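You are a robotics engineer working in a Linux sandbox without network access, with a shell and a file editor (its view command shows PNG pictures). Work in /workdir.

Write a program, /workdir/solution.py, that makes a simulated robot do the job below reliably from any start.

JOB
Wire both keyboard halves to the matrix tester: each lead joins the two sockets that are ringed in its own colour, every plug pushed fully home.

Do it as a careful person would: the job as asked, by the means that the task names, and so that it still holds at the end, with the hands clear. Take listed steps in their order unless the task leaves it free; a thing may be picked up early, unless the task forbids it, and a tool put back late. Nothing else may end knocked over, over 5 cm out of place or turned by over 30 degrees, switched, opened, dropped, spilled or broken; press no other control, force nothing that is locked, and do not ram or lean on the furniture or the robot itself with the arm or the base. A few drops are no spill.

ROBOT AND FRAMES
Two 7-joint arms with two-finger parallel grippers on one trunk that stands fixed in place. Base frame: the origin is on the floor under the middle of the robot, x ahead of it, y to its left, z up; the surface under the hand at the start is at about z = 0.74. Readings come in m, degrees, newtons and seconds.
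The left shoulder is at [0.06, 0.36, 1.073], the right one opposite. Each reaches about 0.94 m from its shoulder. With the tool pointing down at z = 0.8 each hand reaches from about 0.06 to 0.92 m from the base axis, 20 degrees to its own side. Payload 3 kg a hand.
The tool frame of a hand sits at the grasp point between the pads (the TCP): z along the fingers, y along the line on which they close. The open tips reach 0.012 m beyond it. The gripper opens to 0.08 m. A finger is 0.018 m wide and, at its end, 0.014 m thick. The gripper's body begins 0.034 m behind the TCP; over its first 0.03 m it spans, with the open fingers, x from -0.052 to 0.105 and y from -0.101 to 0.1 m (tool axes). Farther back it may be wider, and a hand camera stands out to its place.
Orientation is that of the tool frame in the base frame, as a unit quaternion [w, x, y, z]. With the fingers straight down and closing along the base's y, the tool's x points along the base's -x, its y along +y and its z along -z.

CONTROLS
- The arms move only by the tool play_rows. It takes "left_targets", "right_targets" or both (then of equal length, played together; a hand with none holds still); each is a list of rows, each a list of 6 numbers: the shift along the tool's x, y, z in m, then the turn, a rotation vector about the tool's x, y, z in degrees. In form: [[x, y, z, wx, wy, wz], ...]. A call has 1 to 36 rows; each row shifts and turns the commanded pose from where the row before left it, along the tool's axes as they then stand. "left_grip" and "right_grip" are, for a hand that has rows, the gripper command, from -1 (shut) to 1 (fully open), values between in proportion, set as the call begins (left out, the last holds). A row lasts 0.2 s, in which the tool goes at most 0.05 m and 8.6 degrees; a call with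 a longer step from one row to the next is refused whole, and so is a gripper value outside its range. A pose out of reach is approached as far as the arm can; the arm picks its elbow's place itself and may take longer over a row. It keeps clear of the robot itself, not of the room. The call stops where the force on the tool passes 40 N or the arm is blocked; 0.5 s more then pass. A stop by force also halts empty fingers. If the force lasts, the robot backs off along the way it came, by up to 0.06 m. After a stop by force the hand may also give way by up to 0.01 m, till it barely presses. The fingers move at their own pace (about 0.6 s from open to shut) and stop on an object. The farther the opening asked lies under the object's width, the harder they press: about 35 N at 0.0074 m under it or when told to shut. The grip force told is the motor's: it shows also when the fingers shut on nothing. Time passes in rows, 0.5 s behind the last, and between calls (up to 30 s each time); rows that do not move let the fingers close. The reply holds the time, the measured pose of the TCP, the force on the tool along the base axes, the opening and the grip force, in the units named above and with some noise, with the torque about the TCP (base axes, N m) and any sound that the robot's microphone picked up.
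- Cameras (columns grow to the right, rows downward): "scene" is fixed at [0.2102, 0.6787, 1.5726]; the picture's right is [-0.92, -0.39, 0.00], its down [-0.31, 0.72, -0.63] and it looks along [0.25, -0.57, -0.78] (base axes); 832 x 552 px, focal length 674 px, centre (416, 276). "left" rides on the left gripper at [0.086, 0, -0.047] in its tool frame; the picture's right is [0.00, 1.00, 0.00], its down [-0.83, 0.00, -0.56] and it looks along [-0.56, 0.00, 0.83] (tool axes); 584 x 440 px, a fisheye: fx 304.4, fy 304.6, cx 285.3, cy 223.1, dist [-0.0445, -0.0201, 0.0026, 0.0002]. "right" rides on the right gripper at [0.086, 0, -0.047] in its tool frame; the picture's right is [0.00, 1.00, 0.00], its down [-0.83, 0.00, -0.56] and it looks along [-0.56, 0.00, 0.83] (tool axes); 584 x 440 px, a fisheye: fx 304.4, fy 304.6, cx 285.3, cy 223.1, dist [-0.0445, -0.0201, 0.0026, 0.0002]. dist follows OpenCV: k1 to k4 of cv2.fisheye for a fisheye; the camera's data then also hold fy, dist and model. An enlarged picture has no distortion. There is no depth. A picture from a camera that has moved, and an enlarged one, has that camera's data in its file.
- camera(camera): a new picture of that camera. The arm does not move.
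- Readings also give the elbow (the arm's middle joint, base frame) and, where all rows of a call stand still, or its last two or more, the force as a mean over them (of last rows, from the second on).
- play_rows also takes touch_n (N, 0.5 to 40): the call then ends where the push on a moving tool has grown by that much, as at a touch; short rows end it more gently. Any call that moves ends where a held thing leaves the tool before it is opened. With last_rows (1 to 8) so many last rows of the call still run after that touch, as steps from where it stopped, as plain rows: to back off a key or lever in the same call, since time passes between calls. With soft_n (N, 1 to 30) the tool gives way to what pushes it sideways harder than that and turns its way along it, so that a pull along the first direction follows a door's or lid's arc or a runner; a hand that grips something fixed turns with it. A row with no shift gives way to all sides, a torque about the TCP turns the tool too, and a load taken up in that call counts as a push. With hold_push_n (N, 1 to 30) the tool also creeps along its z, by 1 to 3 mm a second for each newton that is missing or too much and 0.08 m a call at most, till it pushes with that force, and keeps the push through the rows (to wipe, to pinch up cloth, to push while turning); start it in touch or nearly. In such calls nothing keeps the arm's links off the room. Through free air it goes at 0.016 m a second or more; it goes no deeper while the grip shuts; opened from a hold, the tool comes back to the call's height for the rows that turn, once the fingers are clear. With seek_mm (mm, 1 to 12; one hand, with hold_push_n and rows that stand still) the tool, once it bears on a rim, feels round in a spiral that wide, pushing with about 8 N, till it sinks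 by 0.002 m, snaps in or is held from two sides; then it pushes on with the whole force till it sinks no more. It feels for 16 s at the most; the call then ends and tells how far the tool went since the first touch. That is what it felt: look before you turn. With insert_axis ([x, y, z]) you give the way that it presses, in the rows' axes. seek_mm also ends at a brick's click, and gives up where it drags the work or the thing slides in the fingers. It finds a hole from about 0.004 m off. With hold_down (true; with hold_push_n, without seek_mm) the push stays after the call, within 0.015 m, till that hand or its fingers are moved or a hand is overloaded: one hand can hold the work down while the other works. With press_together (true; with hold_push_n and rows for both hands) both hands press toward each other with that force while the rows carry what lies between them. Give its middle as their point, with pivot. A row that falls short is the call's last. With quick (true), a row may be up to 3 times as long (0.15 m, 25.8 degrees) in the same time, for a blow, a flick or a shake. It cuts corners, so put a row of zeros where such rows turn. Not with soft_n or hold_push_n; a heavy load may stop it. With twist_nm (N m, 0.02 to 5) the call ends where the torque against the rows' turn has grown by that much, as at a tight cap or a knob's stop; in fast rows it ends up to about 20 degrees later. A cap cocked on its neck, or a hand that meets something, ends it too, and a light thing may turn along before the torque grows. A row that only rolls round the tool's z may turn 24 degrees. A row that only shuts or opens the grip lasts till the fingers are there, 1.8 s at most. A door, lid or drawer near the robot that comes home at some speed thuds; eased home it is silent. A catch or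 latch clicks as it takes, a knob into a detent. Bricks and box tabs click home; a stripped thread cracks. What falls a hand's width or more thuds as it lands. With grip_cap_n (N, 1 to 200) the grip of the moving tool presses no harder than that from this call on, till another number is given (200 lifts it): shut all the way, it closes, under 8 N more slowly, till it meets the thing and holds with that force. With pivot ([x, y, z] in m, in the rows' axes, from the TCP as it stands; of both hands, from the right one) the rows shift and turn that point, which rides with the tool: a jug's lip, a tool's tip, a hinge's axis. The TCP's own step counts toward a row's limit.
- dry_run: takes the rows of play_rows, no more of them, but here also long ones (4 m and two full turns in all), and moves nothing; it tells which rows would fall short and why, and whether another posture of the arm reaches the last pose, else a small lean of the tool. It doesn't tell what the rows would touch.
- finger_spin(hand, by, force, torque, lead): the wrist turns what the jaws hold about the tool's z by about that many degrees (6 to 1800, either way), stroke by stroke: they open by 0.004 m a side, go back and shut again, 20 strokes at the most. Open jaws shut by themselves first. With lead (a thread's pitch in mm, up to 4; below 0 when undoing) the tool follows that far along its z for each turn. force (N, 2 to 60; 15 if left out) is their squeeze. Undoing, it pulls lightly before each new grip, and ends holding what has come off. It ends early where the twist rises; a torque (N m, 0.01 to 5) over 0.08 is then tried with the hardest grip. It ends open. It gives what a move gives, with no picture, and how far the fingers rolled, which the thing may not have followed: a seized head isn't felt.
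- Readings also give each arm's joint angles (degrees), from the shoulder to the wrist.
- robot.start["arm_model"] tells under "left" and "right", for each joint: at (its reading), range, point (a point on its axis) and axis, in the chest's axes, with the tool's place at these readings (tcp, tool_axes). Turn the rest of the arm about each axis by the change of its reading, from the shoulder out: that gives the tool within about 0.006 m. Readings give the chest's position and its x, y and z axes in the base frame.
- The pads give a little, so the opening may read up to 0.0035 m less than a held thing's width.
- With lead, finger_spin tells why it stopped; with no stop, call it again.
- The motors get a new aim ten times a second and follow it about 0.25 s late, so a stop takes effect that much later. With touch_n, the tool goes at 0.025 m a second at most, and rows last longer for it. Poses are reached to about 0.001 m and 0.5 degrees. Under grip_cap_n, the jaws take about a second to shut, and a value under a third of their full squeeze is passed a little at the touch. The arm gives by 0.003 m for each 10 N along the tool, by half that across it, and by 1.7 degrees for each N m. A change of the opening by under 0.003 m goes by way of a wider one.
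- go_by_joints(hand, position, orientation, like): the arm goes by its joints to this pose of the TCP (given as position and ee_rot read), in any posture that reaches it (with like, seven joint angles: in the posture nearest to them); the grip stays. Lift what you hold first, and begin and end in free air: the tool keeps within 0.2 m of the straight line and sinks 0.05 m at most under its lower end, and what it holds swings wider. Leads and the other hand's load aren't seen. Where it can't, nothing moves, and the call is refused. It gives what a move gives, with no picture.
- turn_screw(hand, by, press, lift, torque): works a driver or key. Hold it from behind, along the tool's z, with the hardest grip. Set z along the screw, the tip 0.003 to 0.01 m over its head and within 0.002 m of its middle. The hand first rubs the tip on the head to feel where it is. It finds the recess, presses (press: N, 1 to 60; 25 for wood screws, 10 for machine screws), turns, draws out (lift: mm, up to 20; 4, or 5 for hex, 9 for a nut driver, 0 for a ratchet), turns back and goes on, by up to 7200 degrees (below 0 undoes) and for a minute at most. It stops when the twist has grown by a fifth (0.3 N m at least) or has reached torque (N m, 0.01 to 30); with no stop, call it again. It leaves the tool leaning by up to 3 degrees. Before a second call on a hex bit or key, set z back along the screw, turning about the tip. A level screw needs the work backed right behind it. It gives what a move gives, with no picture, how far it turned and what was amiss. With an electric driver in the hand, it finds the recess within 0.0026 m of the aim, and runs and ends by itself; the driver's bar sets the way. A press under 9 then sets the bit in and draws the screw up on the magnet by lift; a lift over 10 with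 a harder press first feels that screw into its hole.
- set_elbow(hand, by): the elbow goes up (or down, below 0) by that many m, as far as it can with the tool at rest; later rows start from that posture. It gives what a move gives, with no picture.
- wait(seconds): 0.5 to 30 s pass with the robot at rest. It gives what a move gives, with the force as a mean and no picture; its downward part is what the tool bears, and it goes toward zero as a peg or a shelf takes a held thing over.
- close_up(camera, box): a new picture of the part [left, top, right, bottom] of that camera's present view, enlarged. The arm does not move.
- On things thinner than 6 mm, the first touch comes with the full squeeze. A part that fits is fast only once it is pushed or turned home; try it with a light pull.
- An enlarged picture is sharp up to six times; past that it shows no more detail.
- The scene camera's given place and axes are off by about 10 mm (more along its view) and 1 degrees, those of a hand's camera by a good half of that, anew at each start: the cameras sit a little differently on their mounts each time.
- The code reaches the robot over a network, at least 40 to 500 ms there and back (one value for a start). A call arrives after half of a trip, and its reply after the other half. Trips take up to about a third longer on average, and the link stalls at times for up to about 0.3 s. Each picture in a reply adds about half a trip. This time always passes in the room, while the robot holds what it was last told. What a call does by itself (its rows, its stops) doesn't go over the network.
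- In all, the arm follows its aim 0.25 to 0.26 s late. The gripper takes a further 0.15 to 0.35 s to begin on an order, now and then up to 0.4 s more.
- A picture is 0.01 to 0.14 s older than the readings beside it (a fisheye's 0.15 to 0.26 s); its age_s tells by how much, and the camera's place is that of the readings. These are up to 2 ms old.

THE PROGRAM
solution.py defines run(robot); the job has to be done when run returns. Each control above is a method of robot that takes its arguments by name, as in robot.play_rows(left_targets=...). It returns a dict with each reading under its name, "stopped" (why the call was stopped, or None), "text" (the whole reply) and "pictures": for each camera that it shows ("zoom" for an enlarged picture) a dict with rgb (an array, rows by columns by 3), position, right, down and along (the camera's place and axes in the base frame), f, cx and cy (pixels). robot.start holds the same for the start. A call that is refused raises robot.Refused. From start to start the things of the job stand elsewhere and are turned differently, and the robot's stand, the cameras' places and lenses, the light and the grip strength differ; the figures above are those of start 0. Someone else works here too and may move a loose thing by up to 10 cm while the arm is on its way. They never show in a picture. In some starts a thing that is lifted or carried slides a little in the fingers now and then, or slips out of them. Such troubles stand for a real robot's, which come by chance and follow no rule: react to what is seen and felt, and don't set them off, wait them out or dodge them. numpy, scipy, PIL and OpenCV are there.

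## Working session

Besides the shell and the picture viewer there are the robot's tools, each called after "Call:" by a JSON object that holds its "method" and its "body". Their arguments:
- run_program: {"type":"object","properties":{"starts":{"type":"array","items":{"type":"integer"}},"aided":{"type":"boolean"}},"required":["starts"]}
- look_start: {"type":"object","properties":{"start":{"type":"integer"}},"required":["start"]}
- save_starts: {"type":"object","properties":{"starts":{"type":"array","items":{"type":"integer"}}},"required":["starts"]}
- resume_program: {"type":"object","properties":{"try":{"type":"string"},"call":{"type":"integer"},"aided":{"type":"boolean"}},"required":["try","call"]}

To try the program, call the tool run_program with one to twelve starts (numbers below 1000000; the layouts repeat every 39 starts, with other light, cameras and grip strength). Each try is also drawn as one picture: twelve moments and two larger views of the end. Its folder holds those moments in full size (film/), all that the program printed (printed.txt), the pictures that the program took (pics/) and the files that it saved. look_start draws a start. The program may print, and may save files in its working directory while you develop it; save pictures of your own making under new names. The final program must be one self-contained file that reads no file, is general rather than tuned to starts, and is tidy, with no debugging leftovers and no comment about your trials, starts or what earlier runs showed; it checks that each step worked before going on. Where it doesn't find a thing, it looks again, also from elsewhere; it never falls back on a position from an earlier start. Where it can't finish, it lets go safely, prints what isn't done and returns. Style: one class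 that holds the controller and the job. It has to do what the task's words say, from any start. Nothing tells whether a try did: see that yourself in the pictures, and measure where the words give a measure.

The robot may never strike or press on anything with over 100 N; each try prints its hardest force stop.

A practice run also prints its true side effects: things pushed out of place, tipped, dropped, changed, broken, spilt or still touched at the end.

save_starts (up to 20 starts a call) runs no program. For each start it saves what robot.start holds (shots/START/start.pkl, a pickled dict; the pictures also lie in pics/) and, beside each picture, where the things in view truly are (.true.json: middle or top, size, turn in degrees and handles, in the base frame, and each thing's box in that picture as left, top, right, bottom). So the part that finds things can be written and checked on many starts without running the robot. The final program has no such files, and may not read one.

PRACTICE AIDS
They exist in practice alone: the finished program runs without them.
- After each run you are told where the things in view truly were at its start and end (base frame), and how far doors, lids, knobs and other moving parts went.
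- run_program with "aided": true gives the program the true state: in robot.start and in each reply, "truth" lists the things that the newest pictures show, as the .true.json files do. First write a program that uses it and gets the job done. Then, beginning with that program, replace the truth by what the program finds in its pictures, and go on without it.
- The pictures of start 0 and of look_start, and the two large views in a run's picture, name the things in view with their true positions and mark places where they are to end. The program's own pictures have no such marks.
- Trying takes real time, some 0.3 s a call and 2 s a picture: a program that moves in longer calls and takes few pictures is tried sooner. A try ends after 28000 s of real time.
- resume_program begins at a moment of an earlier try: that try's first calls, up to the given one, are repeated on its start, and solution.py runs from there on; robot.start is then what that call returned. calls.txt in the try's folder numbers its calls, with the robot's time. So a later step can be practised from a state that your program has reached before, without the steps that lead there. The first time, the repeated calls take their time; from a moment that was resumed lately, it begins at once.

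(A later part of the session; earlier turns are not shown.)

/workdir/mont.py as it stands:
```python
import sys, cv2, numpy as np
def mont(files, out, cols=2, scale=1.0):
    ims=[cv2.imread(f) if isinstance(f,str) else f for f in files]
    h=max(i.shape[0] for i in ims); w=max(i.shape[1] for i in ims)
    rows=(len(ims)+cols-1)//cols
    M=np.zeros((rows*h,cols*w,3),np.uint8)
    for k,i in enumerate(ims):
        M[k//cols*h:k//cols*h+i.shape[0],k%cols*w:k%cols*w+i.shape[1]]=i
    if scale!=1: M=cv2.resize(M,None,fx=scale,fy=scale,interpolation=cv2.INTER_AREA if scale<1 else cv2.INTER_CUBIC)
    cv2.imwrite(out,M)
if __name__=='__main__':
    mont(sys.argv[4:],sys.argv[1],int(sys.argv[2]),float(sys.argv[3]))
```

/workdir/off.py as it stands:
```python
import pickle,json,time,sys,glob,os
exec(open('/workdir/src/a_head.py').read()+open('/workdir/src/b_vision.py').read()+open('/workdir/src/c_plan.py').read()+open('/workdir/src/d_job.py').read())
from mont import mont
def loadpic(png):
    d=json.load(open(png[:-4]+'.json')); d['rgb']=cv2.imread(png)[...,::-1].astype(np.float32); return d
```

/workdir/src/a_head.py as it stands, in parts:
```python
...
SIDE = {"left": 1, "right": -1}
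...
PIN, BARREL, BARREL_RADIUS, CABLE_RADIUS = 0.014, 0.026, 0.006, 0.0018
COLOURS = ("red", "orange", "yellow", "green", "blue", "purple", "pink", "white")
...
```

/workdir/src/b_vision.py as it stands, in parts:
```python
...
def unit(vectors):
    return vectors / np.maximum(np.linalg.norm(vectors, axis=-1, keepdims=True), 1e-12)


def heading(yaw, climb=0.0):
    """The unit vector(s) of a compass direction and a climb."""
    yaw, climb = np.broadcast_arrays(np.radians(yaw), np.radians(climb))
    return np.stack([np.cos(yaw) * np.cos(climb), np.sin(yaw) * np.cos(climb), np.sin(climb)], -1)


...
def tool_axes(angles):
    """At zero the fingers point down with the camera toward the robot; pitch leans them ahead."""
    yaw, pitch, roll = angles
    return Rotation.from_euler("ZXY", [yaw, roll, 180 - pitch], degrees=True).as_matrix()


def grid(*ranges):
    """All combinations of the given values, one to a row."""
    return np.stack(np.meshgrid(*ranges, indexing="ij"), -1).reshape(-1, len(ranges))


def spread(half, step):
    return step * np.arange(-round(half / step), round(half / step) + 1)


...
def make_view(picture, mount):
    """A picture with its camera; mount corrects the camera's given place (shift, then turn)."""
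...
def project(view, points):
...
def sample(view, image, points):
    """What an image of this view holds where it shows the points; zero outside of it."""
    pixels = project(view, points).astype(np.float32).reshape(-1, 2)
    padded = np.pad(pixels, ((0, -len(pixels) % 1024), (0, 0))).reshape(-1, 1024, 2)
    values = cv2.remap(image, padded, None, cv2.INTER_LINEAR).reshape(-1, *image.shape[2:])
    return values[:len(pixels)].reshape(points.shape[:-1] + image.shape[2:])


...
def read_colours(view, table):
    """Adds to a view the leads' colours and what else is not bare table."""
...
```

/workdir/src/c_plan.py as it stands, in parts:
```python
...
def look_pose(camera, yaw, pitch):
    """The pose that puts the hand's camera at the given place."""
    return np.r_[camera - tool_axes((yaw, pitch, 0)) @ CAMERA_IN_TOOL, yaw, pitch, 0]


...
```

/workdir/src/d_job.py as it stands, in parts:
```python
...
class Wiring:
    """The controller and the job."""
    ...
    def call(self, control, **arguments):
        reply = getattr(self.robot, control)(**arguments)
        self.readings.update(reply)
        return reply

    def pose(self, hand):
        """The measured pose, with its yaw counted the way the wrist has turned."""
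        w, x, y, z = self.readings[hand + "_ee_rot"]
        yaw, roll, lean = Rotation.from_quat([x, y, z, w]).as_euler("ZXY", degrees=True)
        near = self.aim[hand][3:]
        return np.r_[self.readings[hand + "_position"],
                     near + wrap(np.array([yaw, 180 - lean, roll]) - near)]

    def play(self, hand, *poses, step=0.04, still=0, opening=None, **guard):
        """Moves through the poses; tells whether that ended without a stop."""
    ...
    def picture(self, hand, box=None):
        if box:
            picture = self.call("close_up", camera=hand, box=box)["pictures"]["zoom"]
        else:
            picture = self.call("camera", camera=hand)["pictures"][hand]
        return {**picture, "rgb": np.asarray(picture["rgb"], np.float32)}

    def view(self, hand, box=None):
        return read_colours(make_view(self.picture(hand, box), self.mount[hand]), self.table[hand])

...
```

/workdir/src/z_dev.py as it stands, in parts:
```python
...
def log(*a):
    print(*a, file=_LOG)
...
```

View /workdir/view/a.png

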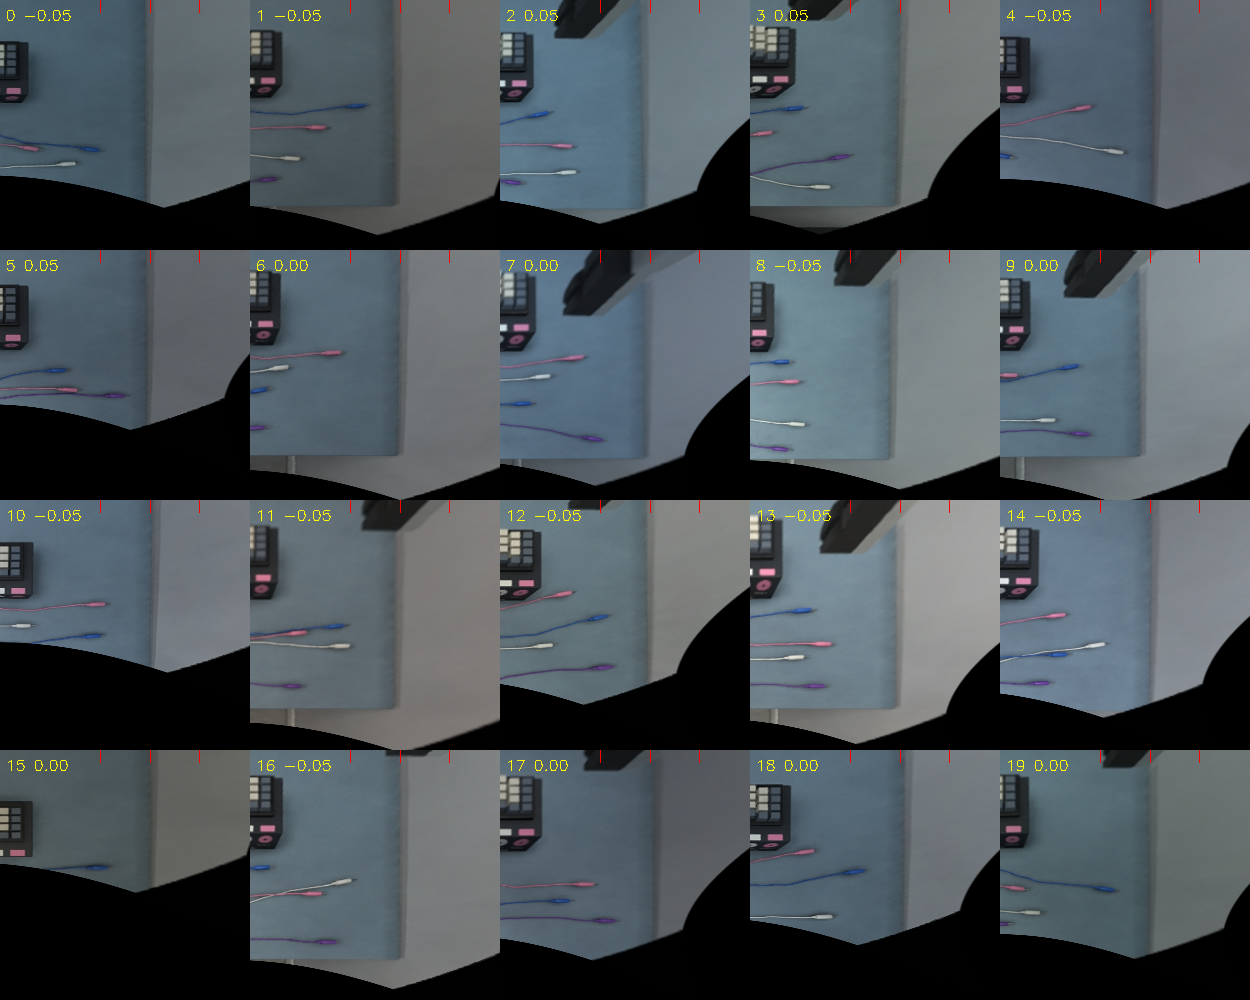

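View /workdir/runs/007_start0/film.png

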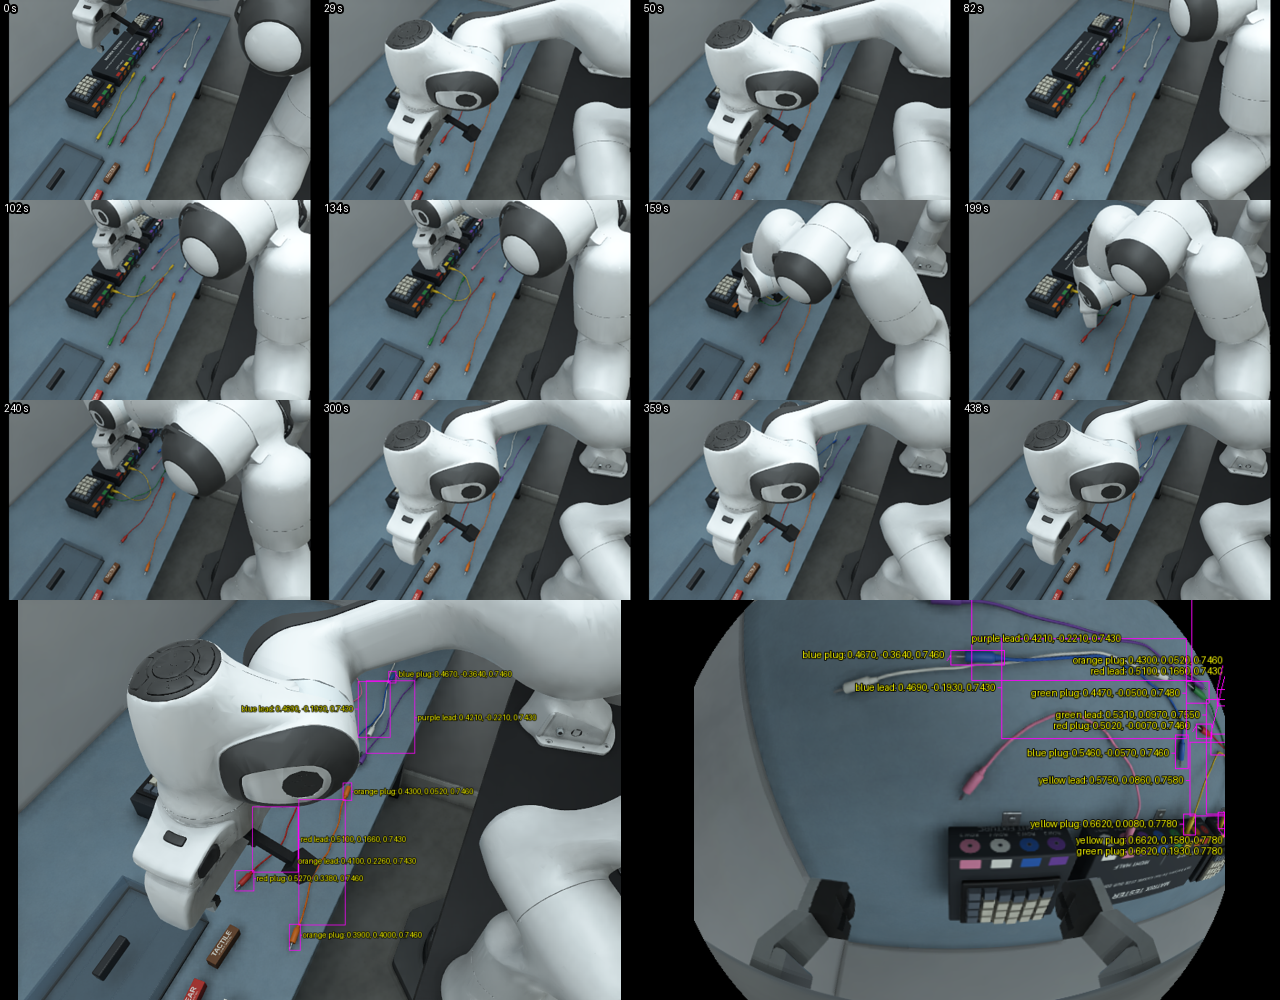

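```bash
cd /workdir && grep -h -A2 "^> press_home" runs/007_start12/log.txt runs/007_start0/log.txt | grep "^  #" | cut -c1-200 | awk 'NR%2==1'; grep -h -B1 "^> press_home" runs/007_start12/log.txt | grep "^  #" | cut -c1-200;  ls runs/007_start12/pics | grep zoom.png | tr '\n' ' '; grep "close_up" runs/007_start12/log.txt | cut -c1-7 | tr '\n' ' '; python3 mont.py view/a.png 6 0.42 $(ls runs/007_start12/pics/*zoom.png | awk 'NR%2==1' | head -24)
```

```text
  #63 t=113/197 l 8 rows (0.6563 0.2297 0.7820 -0.1025 4.0 0.3477) err [-9.3  0.9  0.8  0.2 -0.7  0. ] F [-28.6, 5.8, 8.1] w 0.011  snap
  #96 t=154/274 l 8 rows (0.6597 0.0798 0.7858 -0.3548 -3.7 0.3328) err [-4.5  0.2 -1.9 -0.  -0.5  0.3] F [-14.7, 4.9, 0.4] w 0.0108  snap
  #119 t=197/351 l 8 rows (0.6585 0.0075 0.7843 -0.0032 -0.8021 0.4583) err [-6.9  0.8 -0.3  0.3 -0.6  0.6] F [-22.1, 7.2, 4.9] w 0.0106  snap
  #140 t=226/404 l 8 rows (0.6555 0.1578 0.7846 -0.2236 2.7 0.2345) err [-7.3  0.2 -0.   0.2 -1.2  0.3] F [-26.0, 3.1, 5.7] w 0.0112  snap
  #230 t=359/668 l 8 rows (0.6576 0.2656 0.7836 -0.2250 2.1 0.2332) err [-8.7  0.6 -0.4 -0.3 -0.5  0.3] F [-20.4, 3.4, 5.0] w 0.0108  snap
  #263 t=400/781 l 8 rows (0.6615 0.0437 0.7818 -0.4417 4.1 0.4747) err [-6.   0.2 -2.   0.  -0.9  0.3] F [-19.4, 4.6, 1.8] w 0.0111  snap
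  #345 t=512/1116 l 9 rows (0.6545 0.1917 0.7818 -0.5677 1.7170 0.3523) err [-11.6  -0.9  -5.4  -0.1  -1.1   0.4] F [-30.7, 2.5, -2.9] w 0.0109  
  #386 t=578/1301 r 8 rows (0.6543 -0.2940 0.7820 -0.4545 3.8 0.1297) err [-9.5  0.2 -2.1  0.1 -0.9 -0.1] F [-29.9, -0.6, 7.1] w 0.0108  
  #416 t=620/1396 r 8 rows (0.6566 -0.0723 0.7838 0.2252 1.9474 -0.2330) err [-7.2  0.3 -3.1  0.3 -0.8 -0.2] F [-20.2, -3.1, 3.2] w 0.0108  snap
  #438 t=662/1489 r 8 rows (0.6568 -0.1799 0.7794 -0.2408 3.9 -0.3359) err [-7.3 -0.1 -7.6  0.1 -1.  -0.4] F [-13.8, -0.5, -8.7] w 0.0107  
  #459 t=691/1554 r 8 rows (0.6619 -0.3298 0.7835 -0.1196 2.5 -0.2266) err [-4.1  1.4 -2.1  0.1 -0.4 -0.2] F [-9.8, 2.7, -2.8] w 0.0108  snap
  #482 t=720/1611 r 8 rows (0.6552 -0.3300 0.7825 -0.3354 4.1 0.2415) err [-8.5  0.4 -1.1  0.1 -0.8 -0.2] F [-21.3, 1.0, 2.0] w 0.0107  
  #516 t=771/1749 r 8 rows (0.6569 -0.1080 0.7842 -0.0000 -0.8021 0.0000) err [-7.5  0.2  0.1  0.2 -0.4 -0.1] F [-24.6, -2.0, 6.0] w 0.0106  snap
  #538 t=802/1846 r 8 rows (0.6608 -0.2583 0.7847 0.1128 -0.4579 0.4588) err [-5.4  0.9 -2.3  0.2 -0.3  0.5] F [-12.4, 2.8, -1.8] w 0.0106  snap
  #50 t=96/159 l 8 rows (0.6572 0.1578 0.7844 0.0073 1.8333 0.4582) err [-8.9  1.4 -1.5 -0.1 -1.   0.4] F [-25.8, 3.7, 5.9] w 0.0105  snap
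  #72 t=125/219 l 8 rows (0.6577 0.0076 0.7846 -0.2228 3.1 0.2352) err [-7.8  1.7 -1.8  0.1 -0.5  0.4] F [-19.9, 6.7, 3.6] w 0.0109  snap
  #153 t=234/458 l 8 rows (0.6585 0.1938 0.7827 -0.1068 3.9 0.2330) err [-6.3  0.  -1.7  0.  -0.9  0.3] F [-19.0, 3.2, 1.1] w 0.0108  snap
  #174 t=262/512 l 9 rows (0.6536 -0.0312 0.7800 -0.5664 3.1 0.2445) err [-12.9  -3.1  -7.8  -0.3  -1.1   0.4] F [-32.0, 4.5, -5.6] w 0.0107  
  #234 t=362/688 r 9 rows (0.6519 -0.0717 0.7780 -0.0464 9.3 -0.5709) err [-12.8   0.8  -8.3   0.1  -1.2  -0.4] F [-31.0, -2.6, -6.5] w 0.0109  
  #258 t=406/801 r 8 rows (0.6576 -0.1439 0.7840 -0.4578 -0.5725 -0.1169) err [-6.5  1.1 -1.6  0.2 -0.2 -0.1] F [-16.2, -1.4, 3.6] w 0.0107  snap
  #62 t=110/192 l 6 rows (0.6464 0.2298 0.7812 -0.1097 4.8 0.1193) err [-1.2  1.  -0.   0.2  0.1 -0.2] F [-3.8, 3.3, -0.5] w 0.011 touch_n=7  
  #95 t=152/271 l 6 rows (0.6495 0.0802 0.7860 -0.4614 -3.4 0.1007) err [ 0.4  0.6 -1.7 -0.1 -0.3  0.1] F [0.7, 0.0, -3.3] w 0.0108 touch_n=7  
  #118 t=195/345 l 6 rows (0.6483 0.0077 0.7843 -0.0010 -0.3438 0.3438) err [-0.2  0.9 -0.3  0.4 -0.1  0.5] F [-2.4, 2.5, -1.1] w 0.0106 touch_n=7  
  #139 t=224/400 l 6 rows (0.6485 0.1578 0.7841 -0.3434 3.6 0.0106) err [ 0.7  0.1 -0.5  0.1 -0.4  0. ] F [-2.3, 0.5, -2.1] w 0.0112 touch_n=7  
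  #229 t=357/664 l 6 rows (0.6488 0.2657 0.7831 -0.2291 2.7 0.0055) err [-1.1  0.7 -0.9 -0.3  0.2  0. ] F [-2.7, 2.5, -1.3] w 0.0108 touch_n=7  
  #262 t=398/774 l 6 rows (0.6485 0.0441 0.7816 -0.5683 4.4 0.1363) err [-1.7  0.5 -2.2 -0.1 -0.7 -0.1] F [-2.3, 0.6, -3.6] w 0.0111 touch_n=7  
  #344 t=510/1108 l 6 rows (0.6467 0.1929 0.7862 -0.4552 2.9 0.1260) err [-1.2  0.2 -1.   0.   0.   0.1] F [-3.6, 0.1, -0.3] w 0.0109 touch_n=7  
  #385 t=576/1294 r 6 rows (0.6457 -0.2942 0.7821 -0.5632 4.7 0.2525) err [-0.9 -0.1 -2.   0.   0.   0. ] F [-2.8, -0.7, -2.1] w 0.0108 touch_n=7  
  #415 t=618/1392 r 6 rows (0.6462 -0.0723 0.7834 0.2291 2.3 -0.0046) err [-0.6  0.3 -3.5  0.4 -0.4  0. ] F [-3.1, 1.0, -3.8] w 0.0108 touch_n=7  
  #437 t=659/1483 r 6 rows (0.6468 -0.1803 0.7850 -0.3537 5.2 -0.2135) err [-0.7 -0.5 -2.  -0.   0.2 -0.3] F [-2.0, -0.5, 0.8] w 0.0107 touch_n=7  
  #458 t=689/1549 r 6 rows (0.6479 -0.3309 0.7856 -0.3435 3.0 0.0089) err [-1.7  0.2 -0.  -0.1  0.1  0. ] F [-2.5, 0.8, -0.2] w 0.0108 touch_n=7  
  #481 t=718/1607 r 6 rows (0.6459 -0.3303 0.7835 -0.3336 4.9 0.2438) err [-0.8  0.1 -0.1  0.1  0.  -0.2] F [-3.3, 1.3, -2.7] w 0.0107 touch_n=7  
  #515 t=769/1743 r 6 rows (0.6468 -0.1084 0.7843 -0.0007 -0.3438 0.2292) err [-0.8 -0.2  0.2  0.2  0.1  0.1] F [-2.4, 2.5, -1.4] w 0.0106 touch_n=7  
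  #537 t=799/1837 r 6 rows (0.6472 -0.2594 0.7869 -0.1149 -0.1149 0.3437) err [-2.  -0.3 -0.1  0.  -0.   0.3] F [-3.8, 0.5, 0.2] w 0.0106 touch_n=7  
060_zoom.png 067_zoom.png 074_zoom.png 099_zoom.png 106_zoom.png 112_zoom.png 139_zoom.png 163_zoom.png 188_zoom.png 194_zoom.png 200_zoom.png 207_zoom.png 213_zoom.png 249_zoom.png 255_zoom.png 261_zoom.png 284_zoom.png 290_zoom.png 296_zoom.png 321_zoom.png 327_zoom.png 334_zoom.png 340_zoom.png 346_zoom.png 371_zoom.png 377_zoom.png 383_zoom.png 414_zoom.png 420_zoom.png 426_zoom.png 458_zoom.png 481_zoom.png 503_zoom.png 526_zoom.png 549_zoom.png 556_zoom.png 562_zoom.png 584_zoom.png   #47 c   #53 c   #59 c   #80 c   #86 c   #92 c   #115    #136    #158    #164    #170    #176    #182    #214    #220    #226    #247    #253    #259    #282    #288    #294    #300    #306    #329    #335    #341    #370    #376    #382    #412    #434    #455    #478    #500    #506    #512    #534  
```

View /workdir/view/a.png

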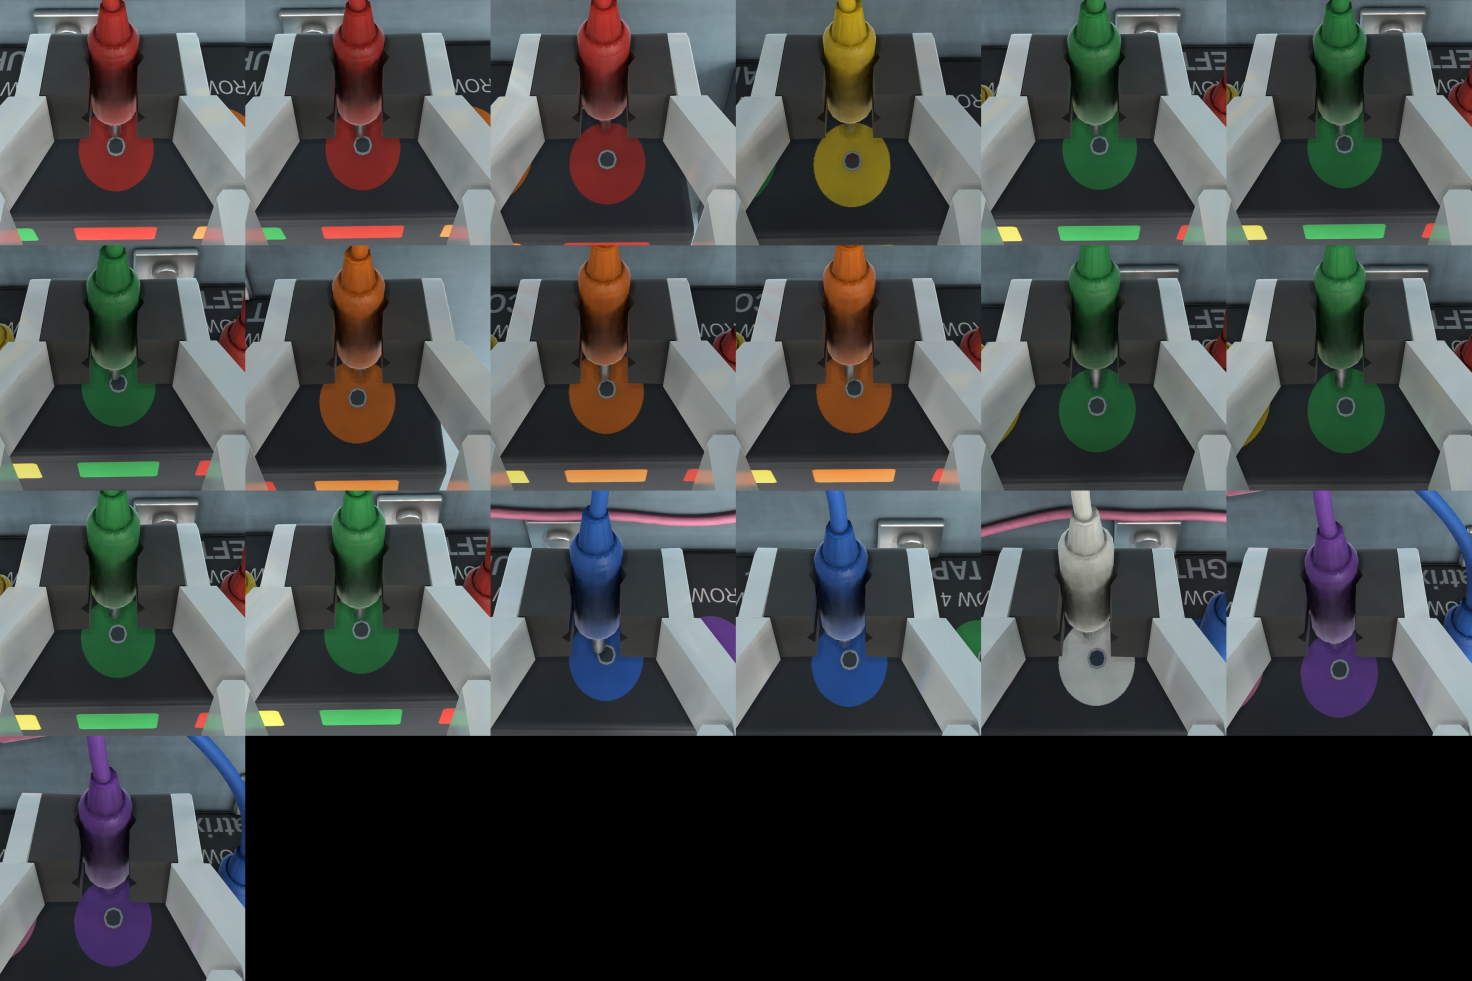

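```bash
cd /workdir && cat > rec.py <<'EOF'
import re,ast
from off import *
np.set_printoptions(suppress=True,precision=2,linewidth=200)
def record(run):
    """pictures of a run in order, with call number, hand, pose, truth and context"""
    S=pickle.load(open(f'runs/{run}/state.pkl','rb'))
    files=[f for f in sorted(glob.glob(f'runs/{run}/pics/*.png'),key=lambda f:int(os.path.basename(f).split('_')[0])) if not os.path.basename(f).startswith('000_')]
    out=[]; ctx=None; L=open(f'runs/{run}/log.txt').read().split('\n')
    for i,l in enumerate(L):
        if l.startswith('> '): ctx=l.split()[1]
        m=re.match(r"  #(\d+) (camera|close_up) (.*)",l)
        if m and len(out)<len(files):
            n=int(m[1]); hand=ast.literal_eval(m[3])['camera']
            tr=ast.literal_eval(L[i+1].strip()[6:]) if L[i+1].startswith('     truth') else []
            ev=[e for e in S['events'] if e[1]<n]
            out.append(Record(n=n,hand=hand,file=files[len(out)],ctx=ctx,truth=tr,pose=S['pics'].get(n,{}).get(hand),event=ev[-1] if ev else None,zoom=m[2]=='close_up'))
    return S,out
def getview(S,r): return read_colours(make_view(loadpic(r.file),S['mount'][r.hand]),S['table'][r.hand])
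EOF
cat > t14.py <<'EOF'
from rec import *
def stations(rows):
    return np.array(rows+[(b,r,180-t,k) for b,r,t,k in rows]).T[...,None]
R=BARREL_RADIUS-0.00005
HELD=stations([(0.0235,R,0,0),(0.0245,R,0,0)]+[(0.0003,R,t,-1) for t in (30,45,60,75,85)]+[(0.0254,R,t,1) for t in (-12,-24,-36)]+[(b,0.004-0.12*(b-0.026),0,0) for b in (0.031,0.0325,0.034,0.0355)])
def outline(view,noses,axes,margin,st):
    sight=unit(view.position-noses+axes*BARREL/2); side=unit(np.cross(axes,sight))
    top=np.cross(side,axes)*np.where((sight*axes).sum(-1,keepdims=True)<0,1,-1)
    back,radius,turn,end=st
    rim=np.cos(np.radians(turn))*side[:,None]+np.sin(np.radians(turn))*top[:,None]
    return noses[:,None]-back*axes[:,None]+radius*rim+margin*unit(rim-end*np.abs(np.sin(np.radians(turn)))*axes[:,None]*1.5)
def refine(view,middle,yaw,climb,doubt,st=HELD,dbg=None):
    frame=heading([yaw,yaw+90,0],[0,0,90])
    def posed(x):
        x=np.atleast_2d(x); axes=heading(yaw+x[:,3],climb+x[:,4])
        return middle+x[:,:3]@frame+axes*BARREL/2,axes
    light=np.log(cv2.GaussianBlur(view.rgb,(0,0),1.5)+15)
    def step(x,a,b):
        return np.linalg.norm(sample(view,light,outline(view,*posed(x),b,st))-sample(view,light,outline(view,*posed(x),a,st)),axis=-1)
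    tries=grid(spread(0.008,0.001),spread(0.001,0.001),spread(0.002,0.002),spread(4,2),spread(20,2.5))
    sc=np.sqrt(step(tries,-0.0005,0.0005)).mean(1)-0.004*np.log1p((tries/doubt)**2).sum(1)
    x=tries[sc.argmax()]; x0=x.copy()
    for reach in (0.0008,0.0004,0.0003):
        ms=spread(reach,0.00004)
        steps=np.array([step(x,m-0.0001,m+0.0001)[0] for m in ms])
        px=np.array([project(view,outline(view,*posed(x),m,st)[0]) for m in ms])
        edge=px[steps.argmax(0),np.arange(px.shape[1])]; nrm=unit(px[-1]-px[0])
        w=np.clip(steps.max(0)/0.15,0,1)
        def misses(x): return np.r_[w*((project(view,outline(view,*posed(x),0,st)[0])-edge)*nrm).sum(1)/1.0,x/doubt]
        r=least_squares(misses,x,loss='cauchy',x_scale=doubt); x=r.x
    if dbg is not None: dbg.append((edge,project(view,outline(view,*posed(x),0,st)[0]),r.fun[:-5],x0))
    return x
if __name__=='__main__':
  ims=[];res=[]
  for run in ('007_start12','007_start0'):
    S,P=record(run)
    for r in P:
        if not r.zoom: continue
        v=getview(S,r); hand,held,sock=r.event[2]
        A=tool_axes(r.pose[3:]); nose=r.pose[:3]+A@np.array([-0.015,0,0.0075]); ax=heading(r.pose[3],r.pose[4]); mid=nose-ax*0.013
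        dbg=[]; x=refine(v,mid,r.pose[3],r.pose[4],np.array([0.004,0.001,0.003,2,8]),dbg=dbg)
        m=mid+x[:3]@heading([r.pose[3],r.pose[3]+90,0],[0,0,90]); cl=r.pose[4]+x[4]; c=m+0.002*heading(r.pose[3]+x[3],cl)
        t=min(r.truth,key=lambda t:np.linalg.norm(t[0]-c)) if r.truth else None
        print(run[-2:],r.n,COLOURS[held.colour],'x',x*[1e3,1e3,1e3,1,1],'climb %.1f'%cl,'err' ,t and (c-t[0])*1e3,t and t[1]-90,'rms %.2f'%np.median(abs(dbg[0][2])))
        res.append(dbg[0][2])
        im=np.ascontiguousarray((255*(v.rgb[...,::-1]/255)**0.7).astype(np.uint8))
        for q in dbg[0][1]: cv2.circle(im,tuple(np.round(q).astype(int)),2,(0,255,0) if held.colour!=3 else (0,0,255),-1)
        ims.append(im[:400,180:380])
  print(np.median(res,0)); mont(ims[::2][:28],'view/a.png',7,0.9)
EOF
python3 t14.py
```

```text
12 47 red x [ 3.66 -0.49  0.67  0.32  0.95] climb 6.0 err [ 2.1  -0.68 -0.52] 8 rms 0.53
12 53 red x [3.36 0.09 0.15 0.21 0.77] climb 6.2 err [ 2.65 -0.1  -0.92] 8 rms 0.69
12 59 red x [ 2.34 -0.15  1.09 -0.11  0.09] climb 5.5 err [ 1.03 -0.68 -0.2 ] 8 rms 0.57
12 80 red x [-2.11 -0.33  3.85 -0.57 -6.39] climb -9.3 err [-0.82 -0.1   2.04] -3 rms 0.58
12 86 red x [-2.41 -0.41  3.39 -0.4  -6.16] climb -8.9 err [-1.39 -0.02  2.19] -3 rms 0.46
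12 92 red x [-2.74  0.11  3.98 -0.36 -6.84] climb -10.2 err [-1.31 -0.26  2.62] -3 rms 0.58
12 115 yellow x [ 0.76 -0.39  0.91 -0.19  1.45] climb 1.2 err [ 1.73 -0.76  0.14] 1 rms 0.54
12 136 yellow x [ 4.46 -0.53 -0.16  0.38 -1.77] climb 2.1 err [ 2.16 -0.27  0.07] 4 rms 0.52
12 158 green x [-0.17 -0.5   2.57  0.12 -3.36] climb -0.4 err [ 0.81 -0.23  0.47] 4 rms 0.48
12 164 green x [-0.9  -0.36  3.05  0.01 -4.26] climb -0.8 err [ 0.35 -0.05  0.75] 4 rms 0.57
12 170 green x [ 0.32 -0.14  2.43  0.19 -2.7 ] climb 0.6 err [ 1.05 -0.06  0.18] 4 rms 0.54
12 176 green x [-4.18 -0.3   5.24 -0.39 -8.27] climb -4.8 err [-3.74 -0.21  3.21] 4 rms 0.50
12 182 green x [-0.49 -0.08  2.81 -0.09 -3.47] climb -0.1 err [ 0.54 -0.1   1.23] 4 rms 0.50
12 214 orange x [ 0.53 -0.17  2.13  0.19 -4.01] climb -1.0 err [0.12 0.12 1.21] 3 rms 0.53
12 220 orange x [ 1.9  -0.4   1.55  0.13 -2.49] climb 0.4 err [ 1.37 -0.43  0.17] 3 rms 0.57
12 226 orange x [-1.35 -0.39  3.38  0.1  -5.84] climb -3.0 err [-0.88 -0.41  1.79] 3 rms 0.60
12 247 orange x [-0.47 -0.47  0.89 -0.44  0.11] climb 5.4 err [ 0.7  -0.89  0.29] 9 rms 0.54
12 253 orange x [-0.41 -0.8   0.77 -0.49  0.53] climb 5.3 err [ 1.3  -1.17  0.06] 9 rms 0.44
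12 259 orange x [-0.15 -0.14  0.88 -0.41  0.16] climb 5.1 err [ 0.78 -0.4   0.55] 9 rms 0.53
12 282 green x [ 0.77 -0.48  0.67  0.02  5.39] climb 5.3 err [ 0.74 -0.26  0.75] 8 rms 0.55
12 288 green x [ 13.05  -0.08  -1.74   2.12 -15.73] climb -15.8 err [13.05 -0.14 -3.39] 8 rms 0.67
12 294 green x [ 0.95 -0.27  0.52 -0.05  5.69] climb 5.5 err [ 1.61  0.02 -0.1 ] 8 rms 0.62
12 300 green x [ 0.21 -0.54  0.82 -0.01  4.81] climb 4.7 err [ 1.19 -0.82  0.88] 8 rms 0.53
12 306 green x [ 0.63 -0.23  0.55 -0.03  5.43] climb 5.5 err [ 1.24 -0.45 -0.05] 8 rms 0.48
12 329 green x [-1.32 -0.46  1.32 -0.25 -3.42] climb -0.6 err [ 1.84 -0.89  0.21] 3 rms 0.55
12 335 green x [-1.4  -0.22  1.35 -0.2  -3.08] climb 0.2 err [1.83 0.08 0.78] 3 rms 0.59
12 341 green x [-1.3  -0.26  1.3  -0.6  -3.29] climb -0.4 err [ 1.47 -0.3   0.59] 3 rms 0.56
12 370 blue x [-1.54 -0.38  0.95 -0.81  2.49] climb 7.2 err [-0.95 -0.5   0.48] 11 rms 0.51
12 376 blue x [-1.04 -0.94  0.84 -0.52  2.52] climb 7.4 err [-0.53 -0.71  0.  ] 11 rms 0.56
12 382 blue x [-0.66 -0.46 -0.18 -0.4   0.69] climb 5.6 err [-0.54 -0.31 -0.18] 9 rms 0.66
12 412 blue x [-2.2  -0.19  2.93 -0.46 -6.13] climb -3.4 err [-3.64 -0.01  2.02] 4 rms 1.00
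12 434 white x [-4.97 -0.56  0.51 -0.14 -5.01] climb 0.0 err None None rms 0.79
12 455 white x [-5.26 -0.32  1.3  -0.52 -1.07] climb 1.8 err None None rms 0.36
12 478 white x [-2.25 -0.51  0.45 -0.08  1.69] climb 7.0 err None None rms 0.41
12 500 purple x [ 0.59 -0.44  1.28  0.22 -0.89] climb -1.1 err None None rms 0.86
12 506 purple x [ 0.81 -0.63  1.04  0.04 -0.69] climb -1.0 err None None rms 0.59
12 512 purple x [-1.83 -0.28  3.4  -0.79 -5.3 ] climb -5.8 err None None rms 0.70
12 534 purple x [-11.61   0.09   6.71  -1.27 -12.05] climb -12.2 err None None rms 0.75
t0 46 yellow x [ 1.77 -0.71  0.98  0.57 -3.55] climb -0.6 err [ 1.35 -0.39  0.97] 3 rms 0.61
t0 68 yellow x [-0.18 -0.43  1.05 -0.08 -4.53] climb -1.2 err [-0.25 -0.84  1.73] 3 rms 0.79
t0 90 green x [ 2.68 -0.67  1.56  0.56  0.26] climb 5.2 err [ 1.1  -0.41  0.54] 8 rms 0.51
t0 96 green x [ 3.44 -0.64  0.98  0.71  2.81] climb 7.7 err [ 2.46 -0.36 -0.46] 8 rms 0.50
t0 102 green x [ 2.05 -0.89  2.14  0.41 -0.54] climb 4.2 err [ 1.15 -1.13  0.67] 8 rms 0.53
t0 108 green x [ 3.19 -0.65  0.64  0.02  4.94] climb 10.1 err [ 2.02 -1.22 -0.2 ] 8 rms 0.57
t0 114 green x [ 1.76 -0.74  2.25  0.39 -1.16] climb 3.9 err [ 0.5  -0.95  0.99] 8 rms 0.62
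t0 137 green x [-1.15 -0.87  1.58  0.28 -0.17] climb 4.9 err [ 0.59 -0.99  0.35] 5 rms 0.47
t0 143 green x [-0.65 -0.76  2.5   0.27 -3.71] climb 0.9 err [ 0.14 -0.61  1.02] 5 rms 0.80
t0 149 green x [-0.27 -0.58  1.32 -0.05  0.8 ] climb 5.8 err [ 0.97 -0.48  0.33] 6 rms 0.42
t0 170 green x [-0.71 -0.6   2.1  -0.13 -4.01] climb 0.2 err [ 1.24 -0.55  1.18] 4 rms 0.48
t0 224 blue x [-2.8  -0.57  0.88  0.17 -4.14] climb 6.1 err [-1.42 -0.89  0.27] 10 rms 0.85
t0 230 blue x [-2.22 -0.17  0.82  1.28 -1.02] climb 9.0 err [-1.38 -0.03 -0.21] 10 rms 0.50
t0 254 pink x [-0.33 -0.16  0.62  0.28  0.84] climb 0.7 err None None rms 0.38
[ 0.69  0.6  -0.3  -0.58  0.03  0.39  0.04 -0.82 -0.37  1.37 -1.7  -1.   -0.31  0.26  1.03  0.53 -0.31 -0.63  0.29  0.33  0.19 -1.57 -0.28  0.53 -1.57 -0.61 -0.2   0.09]
```

```bash
cd /workdir && cat > t15.py <<'EOF'
from t14 import *
S,P=record('007_start12'); ims=[]
for r in P:
    if r.n in (80,136,176,412,434,534):
        v=getview(S,r)
        A=tool_axes(r.pose[3:]); nose=r.pose[:3]+A@np.array([-0.015,0,0.0075]); ax=heading(r.pose[3],r.pose[4]); mid=nose-ax*0.013
        dbg=[]; x=refine(v,mid,r.pose[3],r.pose[4],np.array([0.004,0.001,0.003,2,8]),dbg=dbg)
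        k=2.4; im=cv2.resize(np.ascontiguousarray((255*(v.rgb[...,::-1]/255)**0.7).astype(np.uint8)),None,fx=k,fy=k,interpolation=cv2.INTER_CUBIC)
        for q in dbg[0][0]: cv2.circle(im,tuple(np.round((q+0.5)*k).astype(int)),2,(255,255,0),-1)
        c=int(dbg[0][1][:,0].mean()*k); ims.append(im[:950,c-175:c+175])
mont(ims[:5],'view/a.png',5,0.85)
EOF
python3 t15.py
```

```text
(no output)
```

View /workdir/view/a.png

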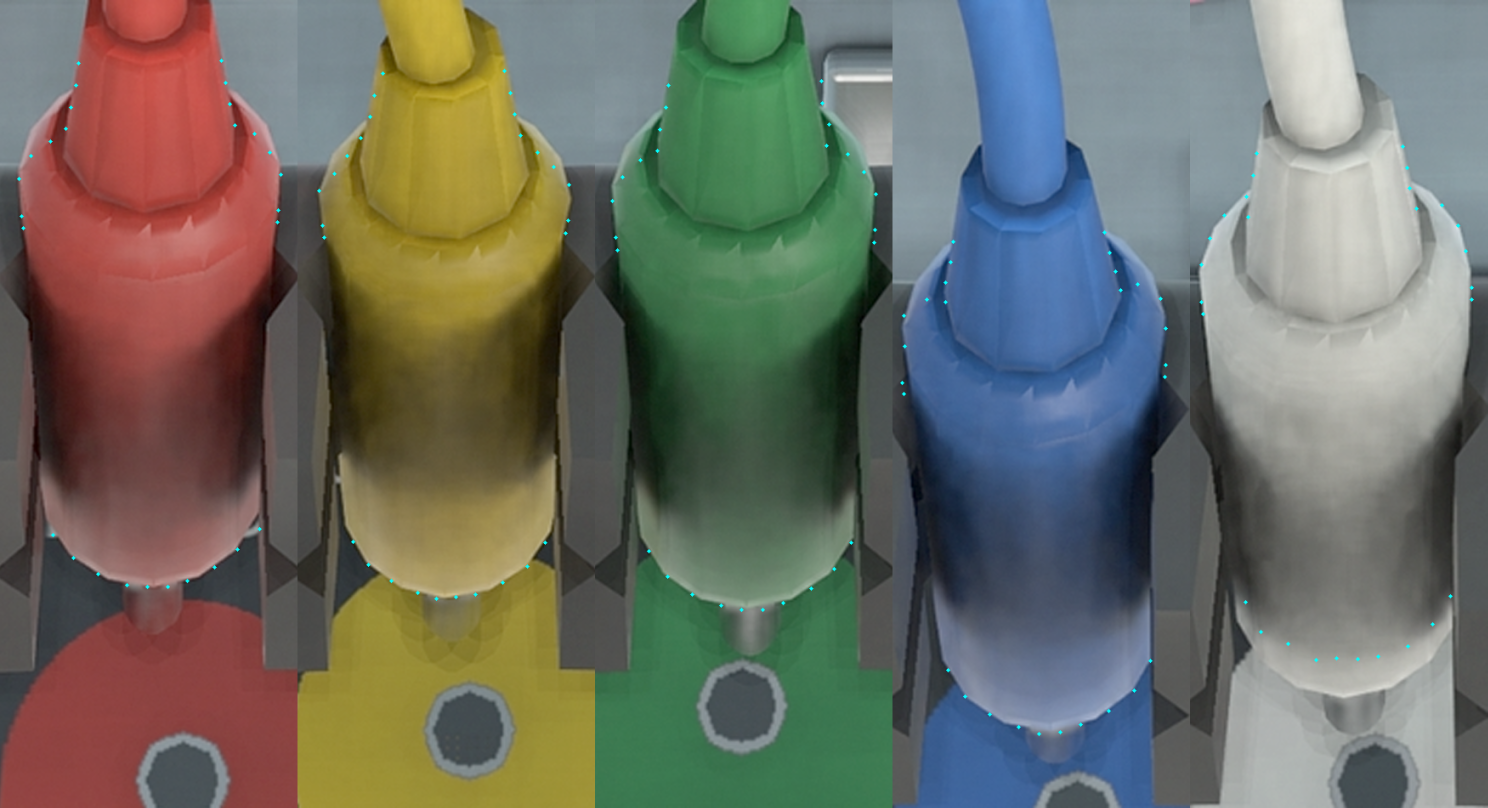

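```bash
cd /workdir && cat > exp.py <<'EOF'

def run(robot):
    w=Wiring(robot); w.bench=Record(origin=np.array([0.673,-0.05,0.74]),yaw=0)
    def go(h,*p,**k):
        w.play(h,np.array(p,float),**k); show(h)
    def show(h): log('        elbow',w.readings[h+'_elbow'],w.readings[h+'_joint angles'])
    go('right',0.42,-0.38,1.08,0,0,0)
    # side view of the red outer plug
    P=np.array([0.523,0.335,0.746])
    w.play('left',look_pose(P-0.105*heading(0,-80),0,-25),still=2,opening=0.08)
    v=make_view(w.picture('left'),np.zeros(6)); c=project(v,P); w.picture('left',[int(c[0]-90),int(c[1]-50),int(c[0]+90),int(c[1]+50)])
    for h,s in SIDE.items():
        log('HAND',h)
        go(h,0.55,0.2*s,0.99,0,-20,0)
        for k in range(2):
            go(h,0.54,0.41*s,0.86,100*s,0,0)
            go(h,0.52,0.36*s,1.14,-80*s,0,0)
            go(h,0.62,0.10*s,0.86,0,0,0)
            go(h,0.55,0.2*s,0.99,0,-20,0)
            go(h,0.54,0.41*s,0.86,85*s,0,0)
            go(h,0.62,0.30*s,0.86,0,0,0)
            if abs(w.readings[h+'_elbow'][1])>0.42 or k==1:
                r=w.call('set_elbow',hand=h,by=0.2); log(r['text'][:200].replace('\n',' | ')); show(h)
            go(h,0.55,0.2*s,0.99,0,-20,0)
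            go(h,0.50,0.0,0.86,-100*s,0,0)
            go(h,0.50,0.05*s,1.14,70*s,0,0)
            go(h,0.62,0.25*s,0.86,0,0,0)
            r=w.call('set_elbow',hand=h,by=0.2); show(h)
        r=w.call('go_by_joints',hand=h,position=[0.42,0.38*s,1.08],orientation=[0,0,1,0],like=[0,0,0,110,0,66,0]); show(h); log(r['time_s'],r[h+'_position']); w.aim[h]=w.pose(h)
    log(robot.start['arm_model'])
EOF
cat src/a_head.py src/b_vision.py src/c_plan.py src/d_job.py src/z_dev.py exp.py > solution.py
```

```text
(no output)
```

Call:
{"method": "run_program", "body": {"starts": [0], "aided": true}}

```text
start 0: the program ran to its end; ended at 145 s after 54 calls; force stops 0; side effects: none; picture: runs/008_start0/film.png
truly, at the start (base frame, m): red lead middle [0.518, 0.162, 0.743]; red plug middle [0.514, -0.013, 0.746], turned -2.0 degrees; red plug middle [0.523, 0.337, 0.746], turned -2.0 degrees; orange lead middle [0.41, 0.226, 0.743]; orange plug middle [0.43, 0.052, 0.746], turned 6.0 degrees; orange plug middle [0.39, 0.4, 0.746], turned 6.0 degrees; yellow lead middle [0.633, 0.187, 0.743]; yellow plug middle [0.65, 0.013, 0.746], turned 5.0 degrees; yellow plug middle [0.617, 0.361, 0.746], turned 5.0 degrees; green lead middle [0.579, 0.19, 0.743]; green plug middle [0.594, 0.016, 0.746], turned 2.0 degrees; green plug middle [0.563, 0.364, 0.746], turned 5.0 degrees; blue lead middle [0.57, -0.359, 0.743]; blue plug middle [0.606, -0.188, 0.746], turned -12.0 degrees; blue plug middle [0.533, -0.531, 0.746], turned -12.0 degrees; purple lead middle [0.421, -0.221, 0.743]
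truly, at the end (base frame, m): red lead middle [0.518, 0.162, 0.743]; red plug middle [0.514, -0.013, 0.746], turned -2.0 degrees; red plug middle [0.523, 0.337, 0.746], turned -2.0 degrees; orange lead middle [0.41, 0.226, 0.743]; orange plug middle [0.43, 0.052, 0.746], turned 6.0 degrees; orange plug middle [0.39, 0.4, 0.746], turned 6.0 degrees; yellow lead middle [0.633, 0.187, 0.743]; yellow plug middle [0.65, 0.013, 0.746], turned 5.0 degrees; yellow plug middle [0.617, 0.361, 0.746], turned 5.0 degrees; green lead middle [0.579, 0.19, 0.743]; green plug middle [0.594, 0.016, 0.746], turned 2.0 degrees; green plug middle [0.563, 0.364, 0.746], turned 5.0 degrees; blue lead middle [0.57, -0.359, 0.743]; blue plug middle [0.606, -0.188, 0.746], turned -12.0 degrees; blue plug middle [0.533, -0.531, 0.746], turned -12.0 degrees; purple lead middle [0.421, -0.221, 0.743]
```

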